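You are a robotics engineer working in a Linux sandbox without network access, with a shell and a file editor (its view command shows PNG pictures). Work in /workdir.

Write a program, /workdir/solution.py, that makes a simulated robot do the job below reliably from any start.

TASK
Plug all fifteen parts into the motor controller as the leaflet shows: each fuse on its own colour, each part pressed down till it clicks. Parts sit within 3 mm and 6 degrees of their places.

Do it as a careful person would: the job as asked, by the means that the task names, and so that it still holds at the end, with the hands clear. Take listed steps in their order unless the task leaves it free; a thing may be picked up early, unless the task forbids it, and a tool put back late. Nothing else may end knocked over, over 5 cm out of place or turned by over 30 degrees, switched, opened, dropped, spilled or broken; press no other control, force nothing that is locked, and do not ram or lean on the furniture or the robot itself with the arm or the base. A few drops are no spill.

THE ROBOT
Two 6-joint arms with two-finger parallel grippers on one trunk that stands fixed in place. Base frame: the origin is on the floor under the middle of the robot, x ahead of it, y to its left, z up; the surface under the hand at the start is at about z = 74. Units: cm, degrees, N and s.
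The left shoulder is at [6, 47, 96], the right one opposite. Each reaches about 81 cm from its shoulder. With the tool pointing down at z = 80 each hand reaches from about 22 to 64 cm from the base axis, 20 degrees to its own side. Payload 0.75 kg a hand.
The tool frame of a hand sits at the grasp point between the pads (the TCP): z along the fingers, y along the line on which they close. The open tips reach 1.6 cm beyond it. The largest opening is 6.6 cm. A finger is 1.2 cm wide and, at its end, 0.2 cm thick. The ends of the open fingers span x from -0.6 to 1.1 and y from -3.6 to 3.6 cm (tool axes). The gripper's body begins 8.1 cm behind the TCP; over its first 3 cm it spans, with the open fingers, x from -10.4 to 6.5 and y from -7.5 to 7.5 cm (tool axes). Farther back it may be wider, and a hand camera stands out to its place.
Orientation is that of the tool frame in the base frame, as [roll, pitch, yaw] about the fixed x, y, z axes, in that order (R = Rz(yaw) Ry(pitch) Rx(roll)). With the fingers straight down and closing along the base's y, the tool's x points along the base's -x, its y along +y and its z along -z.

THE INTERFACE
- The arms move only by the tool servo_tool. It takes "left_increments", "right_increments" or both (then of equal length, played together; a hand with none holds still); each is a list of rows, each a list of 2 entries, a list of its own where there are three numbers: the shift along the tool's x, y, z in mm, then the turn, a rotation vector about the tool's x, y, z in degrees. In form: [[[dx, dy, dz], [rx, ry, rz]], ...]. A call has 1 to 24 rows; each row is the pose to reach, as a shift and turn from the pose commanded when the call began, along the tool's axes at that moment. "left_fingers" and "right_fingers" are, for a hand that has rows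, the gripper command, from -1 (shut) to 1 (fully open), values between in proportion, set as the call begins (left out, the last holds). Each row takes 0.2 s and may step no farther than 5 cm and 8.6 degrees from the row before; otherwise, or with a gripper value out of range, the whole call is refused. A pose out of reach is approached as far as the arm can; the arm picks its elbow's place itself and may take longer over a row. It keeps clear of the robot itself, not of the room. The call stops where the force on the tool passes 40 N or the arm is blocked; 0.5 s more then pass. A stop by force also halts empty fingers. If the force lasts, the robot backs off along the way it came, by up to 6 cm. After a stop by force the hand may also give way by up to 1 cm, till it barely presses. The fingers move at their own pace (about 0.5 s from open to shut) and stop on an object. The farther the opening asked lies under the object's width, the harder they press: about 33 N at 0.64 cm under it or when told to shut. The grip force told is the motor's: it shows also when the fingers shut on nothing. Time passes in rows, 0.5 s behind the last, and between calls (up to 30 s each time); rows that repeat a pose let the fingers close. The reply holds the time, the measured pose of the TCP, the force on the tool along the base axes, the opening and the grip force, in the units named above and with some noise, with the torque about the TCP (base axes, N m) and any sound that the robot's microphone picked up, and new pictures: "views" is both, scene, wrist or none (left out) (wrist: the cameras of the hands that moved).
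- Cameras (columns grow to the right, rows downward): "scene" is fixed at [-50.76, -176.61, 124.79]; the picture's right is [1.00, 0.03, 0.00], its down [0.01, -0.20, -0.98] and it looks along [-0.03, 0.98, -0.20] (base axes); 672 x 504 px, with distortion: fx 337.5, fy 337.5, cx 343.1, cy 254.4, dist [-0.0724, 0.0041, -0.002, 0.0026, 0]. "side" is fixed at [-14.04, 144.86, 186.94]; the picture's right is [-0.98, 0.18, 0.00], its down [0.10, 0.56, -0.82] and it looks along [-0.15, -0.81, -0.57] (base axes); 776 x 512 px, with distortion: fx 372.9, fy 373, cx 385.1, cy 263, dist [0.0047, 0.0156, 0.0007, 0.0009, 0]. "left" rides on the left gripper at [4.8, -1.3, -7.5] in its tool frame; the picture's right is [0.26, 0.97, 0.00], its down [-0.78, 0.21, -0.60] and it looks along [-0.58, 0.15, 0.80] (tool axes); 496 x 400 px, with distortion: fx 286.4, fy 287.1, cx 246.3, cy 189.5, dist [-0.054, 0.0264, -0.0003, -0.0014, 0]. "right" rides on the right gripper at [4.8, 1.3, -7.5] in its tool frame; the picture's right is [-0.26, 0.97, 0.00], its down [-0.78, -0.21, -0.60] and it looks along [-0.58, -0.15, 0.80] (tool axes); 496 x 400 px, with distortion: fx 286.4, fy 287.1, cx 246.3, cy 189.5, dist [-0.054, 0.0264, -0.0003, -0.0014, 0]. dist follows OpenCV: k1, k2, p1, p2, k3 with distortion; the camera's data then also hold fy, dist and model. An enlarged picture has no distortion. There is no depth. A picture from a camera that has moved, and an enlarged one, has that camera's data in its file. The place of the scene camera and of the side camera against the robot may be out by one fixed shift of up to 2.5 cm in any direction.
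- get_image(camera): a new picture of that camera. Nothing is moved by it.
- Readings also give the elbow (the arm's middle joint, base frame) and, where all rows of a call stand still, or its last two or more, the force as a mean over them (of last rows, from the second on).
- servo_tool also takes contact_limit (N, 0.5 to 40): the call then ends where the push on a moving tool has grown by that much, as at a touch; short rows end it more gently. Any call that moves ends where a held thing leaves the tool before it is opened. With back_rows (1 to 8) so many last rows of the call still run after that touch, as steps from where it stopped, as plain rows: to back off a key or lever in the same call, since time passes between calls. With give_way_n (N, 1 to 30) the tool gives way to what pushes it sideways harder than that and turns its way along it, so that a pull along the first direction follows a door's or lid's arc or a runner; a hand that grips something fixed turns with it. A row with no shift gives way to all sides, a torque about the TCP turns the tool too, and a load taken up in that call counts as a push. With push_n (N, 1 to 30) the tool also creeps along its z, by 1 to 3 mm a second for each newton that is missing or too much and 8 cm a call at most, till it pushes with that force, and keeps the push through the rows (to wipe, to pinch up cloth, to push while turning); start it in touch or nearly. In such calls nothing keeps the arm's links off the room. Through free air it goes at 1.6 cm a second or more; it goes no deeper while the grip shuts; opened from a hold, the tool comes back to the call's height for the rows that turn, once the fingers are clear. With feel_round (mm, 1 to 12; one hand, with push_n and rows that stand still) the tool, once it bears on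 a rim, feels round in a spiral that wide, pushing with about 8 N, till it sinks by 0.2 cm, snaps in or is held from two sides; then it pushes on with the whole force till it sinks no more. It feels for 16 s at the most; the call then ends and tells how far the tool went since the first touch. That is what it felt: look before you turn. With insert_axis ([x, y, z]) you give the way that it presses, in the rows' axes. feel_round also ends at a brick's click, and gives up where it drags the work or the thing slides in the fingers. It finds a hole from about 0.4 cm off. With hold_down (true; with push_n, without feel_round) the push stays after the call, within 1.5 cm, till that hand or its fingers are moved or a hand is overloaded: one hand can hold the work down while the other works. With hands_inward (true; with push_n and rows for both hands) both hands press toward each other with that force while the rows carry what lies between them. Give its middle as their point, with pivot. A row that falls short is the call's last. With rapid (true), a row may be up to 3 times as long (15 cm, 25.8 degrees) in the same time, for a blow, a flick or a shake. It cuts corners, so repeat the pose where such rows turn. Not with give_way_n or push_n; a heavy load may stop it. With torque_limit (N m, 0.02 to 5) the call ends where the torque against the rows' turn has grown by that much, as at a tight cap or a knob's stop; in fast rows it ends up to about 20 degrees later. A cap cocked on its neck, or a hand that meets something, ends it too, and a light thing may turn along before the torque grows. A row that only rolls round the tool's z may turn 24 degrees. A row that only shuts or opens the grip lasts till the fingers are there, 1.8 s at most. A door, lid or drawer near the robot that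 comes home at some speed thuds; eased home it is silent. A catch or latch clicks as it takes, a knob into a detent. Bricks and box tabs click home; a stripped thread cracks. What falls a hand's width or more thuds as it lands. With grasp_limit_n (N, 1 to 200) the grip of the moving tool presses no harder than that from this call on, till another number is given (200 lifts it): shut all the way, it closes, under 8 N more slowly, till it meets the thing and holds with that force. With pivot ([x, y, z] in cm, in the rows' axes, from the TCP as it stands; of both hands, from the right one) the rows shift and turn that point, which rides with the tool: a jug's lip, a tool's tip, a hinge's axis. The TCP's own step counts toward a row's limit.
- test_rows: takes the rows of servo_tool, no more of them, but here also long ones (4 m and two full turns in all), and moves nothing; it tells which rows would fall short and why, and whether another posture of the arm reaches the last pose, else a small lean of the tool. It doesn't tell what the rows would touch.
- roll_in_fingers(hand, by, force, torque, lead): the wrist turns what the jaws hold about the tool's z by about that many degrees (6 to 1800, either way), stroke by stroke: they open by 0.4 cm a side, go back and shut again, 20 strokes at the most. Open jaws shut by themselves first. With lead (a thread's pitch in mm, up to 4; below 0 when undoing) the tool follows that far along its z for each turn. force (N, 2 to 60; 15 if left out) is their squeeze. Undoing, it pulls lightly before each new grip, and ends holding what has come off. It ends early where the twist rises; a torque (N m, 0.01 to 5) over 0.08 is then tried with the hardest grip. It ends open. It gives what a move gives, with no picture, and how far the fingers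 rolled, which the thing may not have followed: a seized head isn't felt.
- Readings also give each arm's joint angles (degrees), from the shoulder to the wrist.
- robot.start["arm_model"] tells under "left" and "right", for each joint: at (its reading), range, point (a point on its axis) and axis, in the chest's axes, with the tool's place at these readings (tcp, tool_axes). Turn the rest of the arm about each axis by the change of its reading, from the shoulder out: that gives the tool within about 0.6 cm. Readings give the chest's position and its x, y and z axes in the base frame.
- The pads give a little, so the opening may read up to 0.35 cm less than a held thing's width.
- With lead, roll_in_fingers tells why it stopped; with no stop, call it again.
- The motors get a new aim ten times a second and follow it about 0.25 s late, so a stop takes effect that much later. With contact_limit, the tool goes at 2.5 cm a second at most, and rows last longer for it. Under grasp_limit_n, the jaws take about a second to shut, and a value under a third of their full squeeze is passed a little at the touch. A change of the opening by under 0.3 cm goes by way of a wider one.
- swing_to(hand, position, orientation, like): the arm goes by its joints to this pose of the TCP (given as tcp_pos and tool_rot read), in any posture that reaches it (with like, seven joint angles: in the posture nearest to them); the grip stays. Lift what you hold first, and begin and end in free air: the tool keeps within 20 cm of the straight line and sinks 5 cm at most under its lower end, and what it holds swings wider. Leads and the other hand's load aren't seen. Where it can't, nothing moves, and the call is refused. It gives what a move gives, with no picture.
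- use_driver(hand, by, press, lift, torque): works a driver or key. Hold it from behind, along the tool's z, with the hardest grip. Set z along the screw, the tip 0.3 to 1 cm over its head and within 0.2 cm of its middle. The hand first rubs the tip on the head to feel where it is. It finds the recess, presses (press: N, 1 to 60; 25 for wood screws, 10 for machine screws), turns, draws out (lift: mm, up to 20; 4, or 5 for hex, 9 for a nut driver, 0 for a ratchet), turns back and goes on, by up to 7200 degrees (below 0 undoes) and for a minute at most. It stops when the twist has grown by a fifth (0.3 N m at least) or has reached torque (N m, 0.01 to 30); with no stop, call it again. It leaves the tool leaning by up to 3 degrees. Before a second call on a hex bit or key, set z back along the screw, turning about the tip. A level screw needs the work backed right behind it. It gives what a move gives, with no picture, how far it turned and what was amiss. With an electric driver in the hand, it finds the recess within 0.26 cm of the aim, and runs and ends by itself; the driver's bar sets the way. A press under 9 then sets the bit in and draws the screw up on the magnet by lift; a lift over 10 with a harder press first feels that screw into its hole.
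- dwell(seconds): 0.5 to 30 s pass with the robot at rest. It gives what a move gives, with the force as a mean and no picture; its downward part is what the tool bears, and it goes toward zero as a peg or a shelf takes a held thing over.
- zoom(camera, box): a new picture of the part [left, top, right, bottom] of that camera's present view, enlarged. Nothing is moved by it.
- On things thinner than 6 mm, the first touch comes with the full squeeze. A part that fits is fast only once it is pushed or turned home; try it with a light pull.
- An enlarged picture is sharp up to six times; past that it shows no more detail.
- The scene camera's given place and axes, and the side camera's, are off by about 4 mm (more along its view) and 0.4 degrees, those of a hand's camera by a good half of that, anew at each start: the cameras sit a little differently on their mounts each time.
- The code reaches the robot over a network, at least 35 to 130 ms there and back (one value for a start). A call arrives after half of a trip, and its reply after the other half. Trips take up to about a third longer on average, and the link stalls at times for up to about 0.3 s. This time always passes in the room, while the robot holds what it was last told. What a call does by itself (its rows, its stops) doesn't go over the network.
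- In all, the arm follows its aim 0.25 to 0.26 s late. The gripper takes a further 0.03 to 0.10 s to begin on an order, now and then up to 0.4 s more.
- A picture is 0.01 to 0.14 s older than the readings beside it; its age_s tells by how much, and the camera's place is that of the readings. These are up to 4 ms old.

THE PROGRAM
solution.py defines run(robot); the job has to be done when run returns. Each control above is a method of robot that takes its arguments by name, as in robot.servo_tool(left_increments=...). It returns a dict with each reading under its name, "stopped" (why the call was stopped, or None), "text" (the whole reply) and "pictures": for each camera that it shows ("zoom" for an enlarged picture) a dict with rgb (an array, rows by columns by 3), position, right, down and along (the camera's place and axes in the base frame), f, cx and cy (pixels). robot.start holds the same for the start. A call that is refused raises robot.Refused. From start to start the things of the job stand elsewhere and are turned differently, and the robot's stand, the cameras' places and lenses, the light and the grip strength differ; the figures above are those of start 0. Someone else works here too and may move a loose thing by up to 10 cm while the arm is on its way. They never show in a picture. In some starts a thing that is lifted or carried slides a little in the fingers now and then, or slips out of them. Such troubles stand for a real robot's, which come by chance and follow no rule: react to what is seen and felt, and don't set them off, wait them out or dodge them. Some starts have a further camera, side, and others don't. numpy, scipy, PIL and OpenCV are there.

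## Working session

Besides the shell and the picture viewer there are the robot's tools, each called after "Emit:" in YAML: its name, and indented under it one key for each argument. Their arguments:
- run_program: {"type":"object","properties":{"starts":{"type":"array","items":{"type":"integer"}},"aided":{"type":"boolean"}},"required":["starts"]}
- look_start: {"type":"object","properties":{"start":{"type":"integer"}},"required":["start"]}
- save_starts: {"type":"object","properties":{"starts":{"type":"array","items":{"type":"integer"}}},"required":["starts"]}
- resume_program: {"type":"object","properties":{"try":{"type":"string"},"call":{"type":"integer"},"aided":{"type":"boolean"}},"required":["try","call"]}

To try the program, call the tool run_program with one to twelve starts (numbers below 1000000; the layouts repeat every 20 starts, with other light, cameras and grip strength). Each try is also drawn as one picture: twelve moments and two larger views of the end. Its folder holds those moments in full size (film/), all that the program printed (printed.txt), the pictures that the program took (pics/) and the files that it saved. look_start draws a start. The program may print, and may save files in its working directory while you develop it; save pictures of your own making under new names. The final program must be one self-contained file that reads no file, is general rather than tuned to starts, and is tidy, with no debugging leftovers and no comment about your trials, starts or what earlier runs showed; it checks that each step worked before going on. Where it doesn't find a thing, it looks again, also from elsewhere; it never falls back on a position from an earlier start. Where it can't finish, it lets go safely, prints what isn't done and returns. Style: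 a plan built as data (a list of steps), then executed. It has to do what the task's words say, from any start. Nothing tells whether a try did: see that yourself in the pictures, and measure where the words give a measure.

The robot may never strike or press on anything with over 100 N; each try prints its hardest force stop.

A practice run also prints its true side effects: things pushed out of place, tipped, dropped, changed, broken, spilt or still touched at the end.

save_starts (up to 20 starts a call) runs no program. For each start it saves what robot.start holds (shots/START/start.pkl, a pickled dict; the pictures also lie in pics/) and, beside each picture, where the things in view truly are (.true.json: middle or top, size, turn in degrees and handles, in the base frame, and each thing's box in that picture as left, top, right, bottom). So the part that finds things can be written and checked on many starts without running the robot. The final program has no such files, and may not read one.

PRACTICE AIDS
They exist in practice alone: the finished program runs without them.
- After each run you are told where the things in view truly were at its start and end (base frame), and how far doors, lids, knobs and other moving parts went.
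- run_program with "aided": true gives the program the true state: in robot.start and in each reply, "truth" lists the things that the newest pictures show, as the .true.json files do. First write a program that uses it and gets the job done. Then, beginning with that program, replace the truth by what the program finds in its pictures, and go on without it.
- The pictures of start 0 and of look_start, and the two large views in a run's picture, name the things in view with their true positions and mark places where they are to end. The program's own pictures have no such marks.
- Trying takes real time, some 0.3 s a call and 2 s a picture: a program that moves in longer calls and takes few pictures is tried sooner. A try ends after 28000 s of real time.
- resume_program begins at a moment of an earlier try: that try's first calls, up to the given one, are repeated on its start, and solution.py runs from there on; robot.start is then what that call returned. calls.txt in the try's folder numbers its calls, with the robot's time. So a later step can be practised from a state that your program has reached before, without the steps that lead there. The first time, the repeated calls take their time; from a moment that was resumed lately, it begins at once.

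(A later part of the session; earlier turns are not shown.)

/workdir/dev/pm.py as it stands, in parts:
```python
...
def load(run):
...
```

```bash
cd /workdir && python3 - <<'EOF'
import pickle,numpy as np
L=pickle.load(open('runs/007_start1/log.pkl','rb'))
for i in list(range(0,16))+[100,200,238]:
    r=L[i][2]; print(i,r['t'],r['right_tcp_pos'],r['right_wrist_force'],'|',r['left_tcp_pos'],r['left_tool_rot'],r['left_wrist_force'],r.get('left_mean force'),r['left_wrist_torque'],r['left_joint angles'])
L=pickle.load(open('runs/005_start1/log.pkl','rb'))
for i,(n,k,r) in enumerate(L[:60]):
    if 'left_tcp_pos' in r: print(i,n,[x for x in k],r['t'],r['left_tcp_pos'],r['left_tool_rot'],r['left_wrist_force'],r['left_joint angles'])
EOF
```

```text
0 3.4 [30.45, -73.72, 102.05] [2.1, -0.5, -0.1] | [37.96, 35.15, 99.78] [179.3, -0.3, 180.0] [-4.3, 1.6, -0.3] [-6.69, 2.42, -1.37] [0.0, 0.32, 0.04] [20.7, -1.8, 0.0, 104.2, -0.5, 78.2, 20.8]
1 7.0 [30.45, -73.71, 102.05] [0.9, -0.6, 0.0] | [57.92, 6.36, 86.83] [178.9, 41.7, 159.6] [-10.1, 10.4, 2.8] [-9.43, 9.45, 2.86] [0.12, 0.18, 0.16] [42.8, 45.7, 0.0, 65.6, -29.7, 33.2, 42.7]
2 7.9 [30.45, -73.71, 102.05] [1.2, 0.6, 0.1] | [59.58, 5.16, 84.95] [179.4, 40.9, 159.6] [-13.2, 11.9, 2.4] None [-0.18, -0.19, -0.16] [42.2, 52.2, 0.0, 56.6, -25.8, 35.5, 38.4]
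3 12.9 [30.45, -73.71, 102.05] [0.2, -0.5, -0.1] | [59.61, 5.36, 84.07] [179.0, 40.2, 159.3] [-0.7, -1.1, -1.9] None [-0.17, -0.18, -0.14] [42.1, 52.9, 0.0, 56.6, -25.6, 35.3, 38.0]
4 13.7 [30.45, -73.71, 102.05] [1.2, -0.2, 0.2] | [59.61, 5.36, 84.08] [179.0, 40.2, 159.3] [1.2, -0.4, -2.4] None [-0.15, -0.19, -0.1] [42.1, 52.9, 0.0, 56.6, -25.6, 35.3, 38.0]
5 14.4 [30.45, -73.71, 102.05] [-0.3, -1.2, 0.2] | [59.62, 5.38, 84.11] [179.0, 40.1, 159.3] [-7.4, 7.2, -1.4] None [-0.15, -0.21, -0.14] [42.1, 52.9, 0.0, 56.4, -25.6, 35.6, 38.0]
6 15.2 [30.45, -73.71, 102.05] [0.5, -0.3, 0.4] | [59.61, 5.37, 84.12] [179.0, 40.2, 159.3] [-8.1, 6.4, -1.6] None [-0.17, -0.21, -0.18] [42.1, 52.9, 0.0, 56.4, -25.6, 35.6, 38.0]
7 16.0 [30.45, -73.71, 102.05] [0.5, 0.1, 0.9] | [59.68, 5.33, 84.27] [179.0, 40.3, 159.4] [-9.0, 9.7, -0.7] None [-0.19, -0.2, -0.14] [42.1, 52.9, 0.0, 56.2, -25.6, 35.7, 38.0]
8 16.8 [30.45, -73.71, 102.05] [0.4, -0.6, -0.2] | [59.66, 5.25, 84.36] [179.0, 40.3, 159.4] [-8.8, 9.5, -0.7] None [-0.15, -0.23, -0.16] [42.2, 53.0, 0.0, 56.0, -25.6, 35.9, 38.0]
9 17.5 [30.45, -73.71, 102.05] [0.3, -0.2, 0.2] | [59.52, 5.01, 84.44] [179.1, 40.4, 159.3] [-9.8, 9.1, 0.7] None [-0.27, -0.12, -0.11] [42.4, 53.0, 0.0, 55.8, -25.6, 35.9, 38.1]
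10 18.3 [30.45, -73.71, 102.05] [0.6, -1.0, -0.5] | [59.52, 4.99, 84.44] [179.1, 40.4, 159.3] [-8.6, 9.1, 1.2] None [-0.23, -0.09, -0.09] [42.4, 53.0, 0.0, 55.8, -25.6, 35.9, 38.1]
11 19.1 [30.45, -73.7, 102.05] [1.5, -0.7, 1.1] | [59.52, 4.99, 84.45] [179.1, 40.4, 159.3] [-6.9, 8.3, 1.0] None [-0.27, -0.09, -0.11] [42.4, 53.0, 0.0, 55.8, -25.6, 35.9, 38.1]
12 19.9 [30.45, -73.7, 102.05] [0.7, -0.7, 0.0] | [59.52, 4.98, 84.45] [179.1, 40.4, 159.3] [-3.4, 4.2, 0.4] None [-0.25, -0.1, -0.12] [42.4, 53.0, 0.0, 55.8, -25.6, 35.9, 38.1]
13 20.6 [30.45, -73.7, 102.05] [-0.3, -1.2, 0.4] | [59.49, 4.97, 84.43] [179.1, 40.4, 159.1] [3.8, -4.1, -0.1] None [0.23, 0.13, 0.09] [42.4, 52.9, 0.0, 55.8, -25.5, 35.9, 37.8]
14 21.4 [30.45, -73.7, 102.05] [0.1, -0.5, 0.1] | [59.48, 4.97, 84.43] [179.1, 40.4, 159.1] [3.2, -4.2, 0.3] None [0.23, 0.11, 0.09] [42.4, 52.9, 0.0, 55.8, -25.5, 35.9, 37.8]
15 22.2 [30.45, -73.7, 102.05] [0.0, -0.6, -0.4] | [59.47, 4.96, 84.42] [179.1, 40.4, 159.1] [3.0, -2.1, 0.9] None [0.21, 0.12, 0.1] [42.4, 52.9, 0.0, 55.9, -25.4, 35.9, 37.8]
100 96.5 [30.41, -73.7, 102.07] [-0.4, 0.4, 0.5] | [59.34, 5.52, 83.42] [178.5, 39.3, 159.0] [-6.3, 6.7, -2.2] None [-0.14, -0.19, -0.14] [42.2, 53.2, 0.0, 56.8, -25.5, 35.9, 37.9]
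200 182.7 [30.41, -73.7, 102.08] [-0.5, -0.3, -0.5] | [59.69, 5.08, 84.32] [179.7, 41.0, 159.6] [7.6, -7.1, -0.8] None [0.06, 0.19, 0.07] [42.1, 52.9, 0.0, 56.5, -25.7, 34.6, 38.3]
238 342.4 [30.41, -73.7, 102.08] [0.2, -0.1, -0.4] | [60.26, 5.01, 84.74] [179.3, 40.6, 159.7] [0.5, -0.4, 1.3] None [0.04, 0.15, 0.1] [41.9, 54.0, 0.0, 53.3, -24.7, 37.0, 36.9]
0 servo_tool ['left_increments'] 3.4 [37.88, 35.12, 99.81] [179.2, -0.2, 179.9] [-8.1, 2.8, -1.4] [20.8, -2.0, 0.0, 104.4, -0.6, 78.1, 20.9]
1 servo_tool ['left_increments'] 6.6 [49.79, 25.38, 109.97] [179.4, 59.8, 179.8] [-5.7, 4.9, -0.9] [39.4, -1.9, 0.0, 103.8, -57.3, 41.2, 71.9]
2 servo_tool ['left_increments', 'left_fingers'] 7.8 [49.8, 25.37, 109.98] [179.4, 59.9, 179.8] [-4.6, 4.3, -0.5] [39.4, -1.9, 0.0, 103.7, -57.3, 41.2, 71.9]
5 servo_tool ['left_increments', 'left_fingers'] 9.2 [49.85, 25.26, 110.06] [179.6, 60.3, -179.9] [-4.0, 4.6, -0.8] [39.5, -1.8, 0.0, 103.7, -58.2, 41.2, 72.9]
8 servo_tool ['left_increments', 'left_fingers'] 10.8 [49.84, 25.26, 110.0] [178.9, 60.1, 179.2] [-5.0, 2.6, -0.7] [39.5, -1.7, 0.0, 103.7, -57.8, 41.2, 72.1]
11 servo_tool ['left_increments', 'left_fingers'] 12.3 [49.85, 25.25, 110.01] [179.2, 60.1, 179.6] [-4.3, 4.7, -0.1] [39.5, -1.7, 0.0, 103.7, -57.8, 41.2, 72.3]
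14 servo_tool ['left_increments', 'left_fingers'] 14.0 [49.86, 25.24, 110.02] [179.9, 60.1, -179.6] [-4.3, 4.3, -1.4] [39.5, -1.7, 0.0, 103.6, -57.8, 41.2, 72.7]
17 servo_tool ['left_increments'] 17.3 [43.93, 19.27, 92.12] [179.6, 0.3, 169.7] [-8.8, 6.7, -0.4] [36.4, 25.2, 0.0, 81.3, -0.5, 73.4, 26.2]
20 servo_tool ['left_increments'] 19.2 [50.33, 21.6, 84.79] [-179.8, -10.1, 169.8] [-15.4, 8.6, 0.3] [28.5, 45.4, 0.0, 60.7, 3.4, 83.4, 17.6]
23 servo_tool ['left_increments'] 21.2 [56.76, 21.18, 83.5] [179.9, 9.2, 169.8] [10.5, -4.9, 0.2] [28.0, 45.3, 0.0, 63.4, -3.2, 62.6, 18.9]
26 servo_tool ['left_increments'] 22.9 [61.97, 21.65, 84.03] [-180.0, 24.4, 170.0] [2.2, -1.9, -0.9] [26.6, 45.2, 0.0, 65.7, -9.4, 46.0, 21.7]
29 servo_tool ['left_increments'] 26.2 [49.97, 24.42, 84.28] [179.9, 20.1, 110.2] [12.4, -5.2, -5.6] [21.2, 28.5, 0.0, 94.9, 21.2, 45.0, -62.1]
32 servo_tool ['left_increments'] 31.1 [56.1, 19.87, 86.14] [-179.0, 20.6, -139.6] [-13.8, 9.2, 0.3] [35.2, 45.5, 0.0, 59.7, -20.9, 69.8, 81.9]
35 servo_tool ['left_increments'] 34.0 [44.11, 20.67, 82.31] [179.1, 24.2, 170.1] [9.5, -7.4, -6.3] [40.1, 23.5, 0.0, 110.0, -27.3, 28.5, 52.4]
38 servo_tool ['left_increments'] 36.8 [37.6, 34.82, 99.73] [-179.4, 0.0, 179.6] [2.6, -0.6, -5.2] [20.7, -2.8, 0.0, 105.3, 0.6, 77.3, 20.2]
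39 servo_tool ['right_increments'] 40.5 [37.62, 34.8, 99.84] [-179.3, 0.1, 179.6] [2.9, -1.4, -5.1] [20.7, -2.8, 0.0, 105.2, 0.6, 77.3, 20.2]
40 servo_tool ['right_increments'] 43.7 [37.63, 34.81, 99.92] [-179.3, 0.2, 179.7] [3.2, -2.0, -3.6] [20.7, -2.9, 0.0, 105.1, 0.6, 77.3, 20.2]
41 servo_tool ['right_increments', 'right_fingers'] 44.9 [37.64, 34.81, 99.94] [-179.2, 0.2, 179.7] [2.7, -2.0, -3.2] [20.7, -2.9, 0.0, 105.1, 0.7, 77.3, 20.2]
44 servo_tool ['right_increments', 'right_fingers'] 46.4 [37.65, 34.81, 99.97] [-179.2, 0.3, 179.7] [2.3, -1.2, -3.4] [20.7, -2.9, 0.0, 105.1, 0.7, 77.3, 20.2]
47 servo_tool ['right_increments', 'right_fingers'] 47.7 [37.68, 34.81, 99.99] [-179.2, 0.3, 179.7] [4.0, -1.7, -3.0] [20.7, -2.9, 0.0, 105.1, 0.7, 77.4, 20.2]
50 servo_tool ['right_increments', 'right_fingers'] 49.2 [37.69, 34.81, 100.02] [-179.2, 0.3, 179.7] [3.1, -1.6, -3.1] [20.7, -3.0, 0.0, 105.1, 0.7, 77.4, 20.2]
53 servo_tool ['right_increments', 'right_fingers'] 51.5 [37.66, 34.82, 100.06] [-179.2, 0.4, 179.7] [2.9, -1.5, -2.2] [20.7, -3.0, 0.0, 105.0, 0.7, 77.4, 20.2]
56 servo_tool ['right_increments'] 54.8 [37.67, 34.82, 100.1] [-179.2, 0.4, 179.7] [2.0, -1.9, -1.5] [20.6, -3.0, 0.0, 105.0, 0.7, 77.4, 20.1]
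59 servo_tool ['right_increments'] 56.7 [37.71, 34.8, 100.1] [-179.1, 0.5, 179.7] [2.7, -1.2, -3.1] [20.6, -3.1, 0.0, 105.0, 0.7, 77.4, 20.1]
```

```bash
cd /workdir && python3 - <<'EOF'
import pickle,json
st=pickle.load(open('shots/1/start.pkl','rb'))
print(st['arm_model']['left']); print([k for k in st]); 
print({k:(v if k!='rgb' else v.shape) for k,v in st['pictures']['left'].items()})
import glob
f=sorted(glob.glob('shots/1/**/*.true.json',recursive=True)); print(f)
d=json.load(open(f[-1])); print(str(d)[:1500])
EOF
```

```text
{'at': [-38.47, 1.94, 0.0, 94.16, -0.14, 85.59, -38.38], 'range': [[-175.0, 175.0], [-104.0, 70.0], [0.0, 0.0], [2.0, 178.0], [-175.0, 175.0], [-105.0, 126.0], [-175.0, 175.0]], 'point': [[6.0, 47.0, -4.81], [6.0, 47.0, 0.0], [6.0, 47.0, 0.0], [11.46, 51.33, 29.78], [27.03, 63.71, 27.65], [34.81, 69.89, 26.59], [34.55, 69.72, 16.12]], 'axis': [[0.0, 0.0, -1.0], [-0.6221, 0.7829, 0.0], [0.0, 0.0, 0.0], [-0.6221, 0.7829, 0.0], [-0.7785, -0.6186, 0.1063], [-0.6219, 0.7831, 0.0024], [0.0247, 0.0165, 0.9996]], 'slides': [False, False, False, False, False, False, False], 'tcp': [34.33, 69.56, 6.63], 'tool_axes': [[-0.9997, -0.0019, 0.0239], [-0.0023, 0.9999, -0.0164], [-0.0239, -0.0165, -0.9996]]}
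['stopped', 'text', 't', 'left_tcp_pos', 'left_tool_rot', 'left_wrist_force', 'left_wrist_torque', 'left_opening', 'left_grip_force', 'left_joint angles', 'left_elbow', 'right_tcp_pos', 'right_tool_rot', 'right_wrist_force', 'right_wrist_torque', 'right_opening', 'right_grip_force', 'right_joint angles', 'right_elbow', 'chest position', 'chest axes', 'pictures', 'arm_model']
{'position': array([ 29.75,  68.39, 110.24]), 'right': array([-0.2577,  0.9662, -0.0093]), 'down': array([0.7896, 0.2161, 0.5744]), 'along': array([ 0.557 ,  0.1407, -0.8185]), 'f': 286.4, 'cx': 246.3, 'cy': 189.5, 'fy': 287.1, 'dist': array([-0.054 ,  0.0264, -0.0003, -0.0014,  0.    ]), 'model': 'radial', 'age_s': 0.026, 'rgb': (400, 496, 3)}
['shots/1/pics/000_left.true.json', 'shots/1/pics/000_right.true.json', 'shots/1/pics/000_scene.true.json', 'shots/1/pics/000_side.true.json']
{'time_s': 0.0, 'things': [{'name': 'processor module', 'centre': [49.0, -24.3, 76.1], 'size': [4.9, 2.2, 1.8], 'yaw': -90.0, 'tilt': 0, 'foot_top_z': [75.2, 77.0], 'box': [606, 267, 615, 272]}, {'name': 'display module', 'centre': [63.0, 24.5, 76.2], 'size': [4.6, 2.6, 2.0], 'yaw': -90.0, 'tilt': 0, 'foot_top_z': [75.2, 77.2], 'box': [560, 230, 567, 234]}, {'name': 'terminal plug', 'centre': [63.0, -17.3, 76.5], 'size': [2.1, 1.2, 2.4], 'yaw': -90.0, 'tilt': 0, 'foot_top_z': [75.2, 77.7]}, {'name': 'terminal plug', 'centre': [63.0, -22.6, 76.5], 'size': [2.1, 1.2, 2.4], 'yaw': -90.0, 'tilt': 0, 'foot_top_z': [75.2, 77.7]}, {'name': 'terminal plug', 'centre': [63.0, -27.9, 76.5], 'size': [2.1, 1.2, 2.4], 'yaw': -90.0, 'tilt': 0, 'foot_top_z': [75.2, 77.7]}, {'name': 'plug-in relay', 'centre': [49.0, 25.0, 77.3], 'size': [2.7, 2.1, 4.2], 'yaw': -90.0, 'tilt': 0, 'foot_top_z': [75.2, 79.4], 'box': [544, 231, 550, 238]}, {'name':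 'plug-in relay', 'centre': [49.0, 17.5, 77.3], 'size': [2.7, 2.1, 4.2], 'yaw': -90.0, 'tilt': 0, 'foot_top_z': [75.2, 79.4], 'box': [553, 235, 559, 243]}, {'name': 'encoder knob', 'centre': [63.0, 17.0, 76.8], 'size': [2.0, 2.0, 1.6], 'yaw': -90.0, 'tilt': 0, 'foot_top_z': [76.0, 77.6]}, {'name': 'encoder knob', 'centre': [49.0, -17.3, 76.8], 'size': [2.0, 2.0, 1.6], 'yaw': -90.0, 'tilt': 0, 'foot_top_z': [76.0, 77.6]}, {'name': 'cup carrier', 'centre': [52.5, 59.5, 76.9], 'size': [16.4, 16.4, 3.7], 'yaw': -90.0, 'tilt': 0, 'foot_top_z': [75.0, 78.7], '
```

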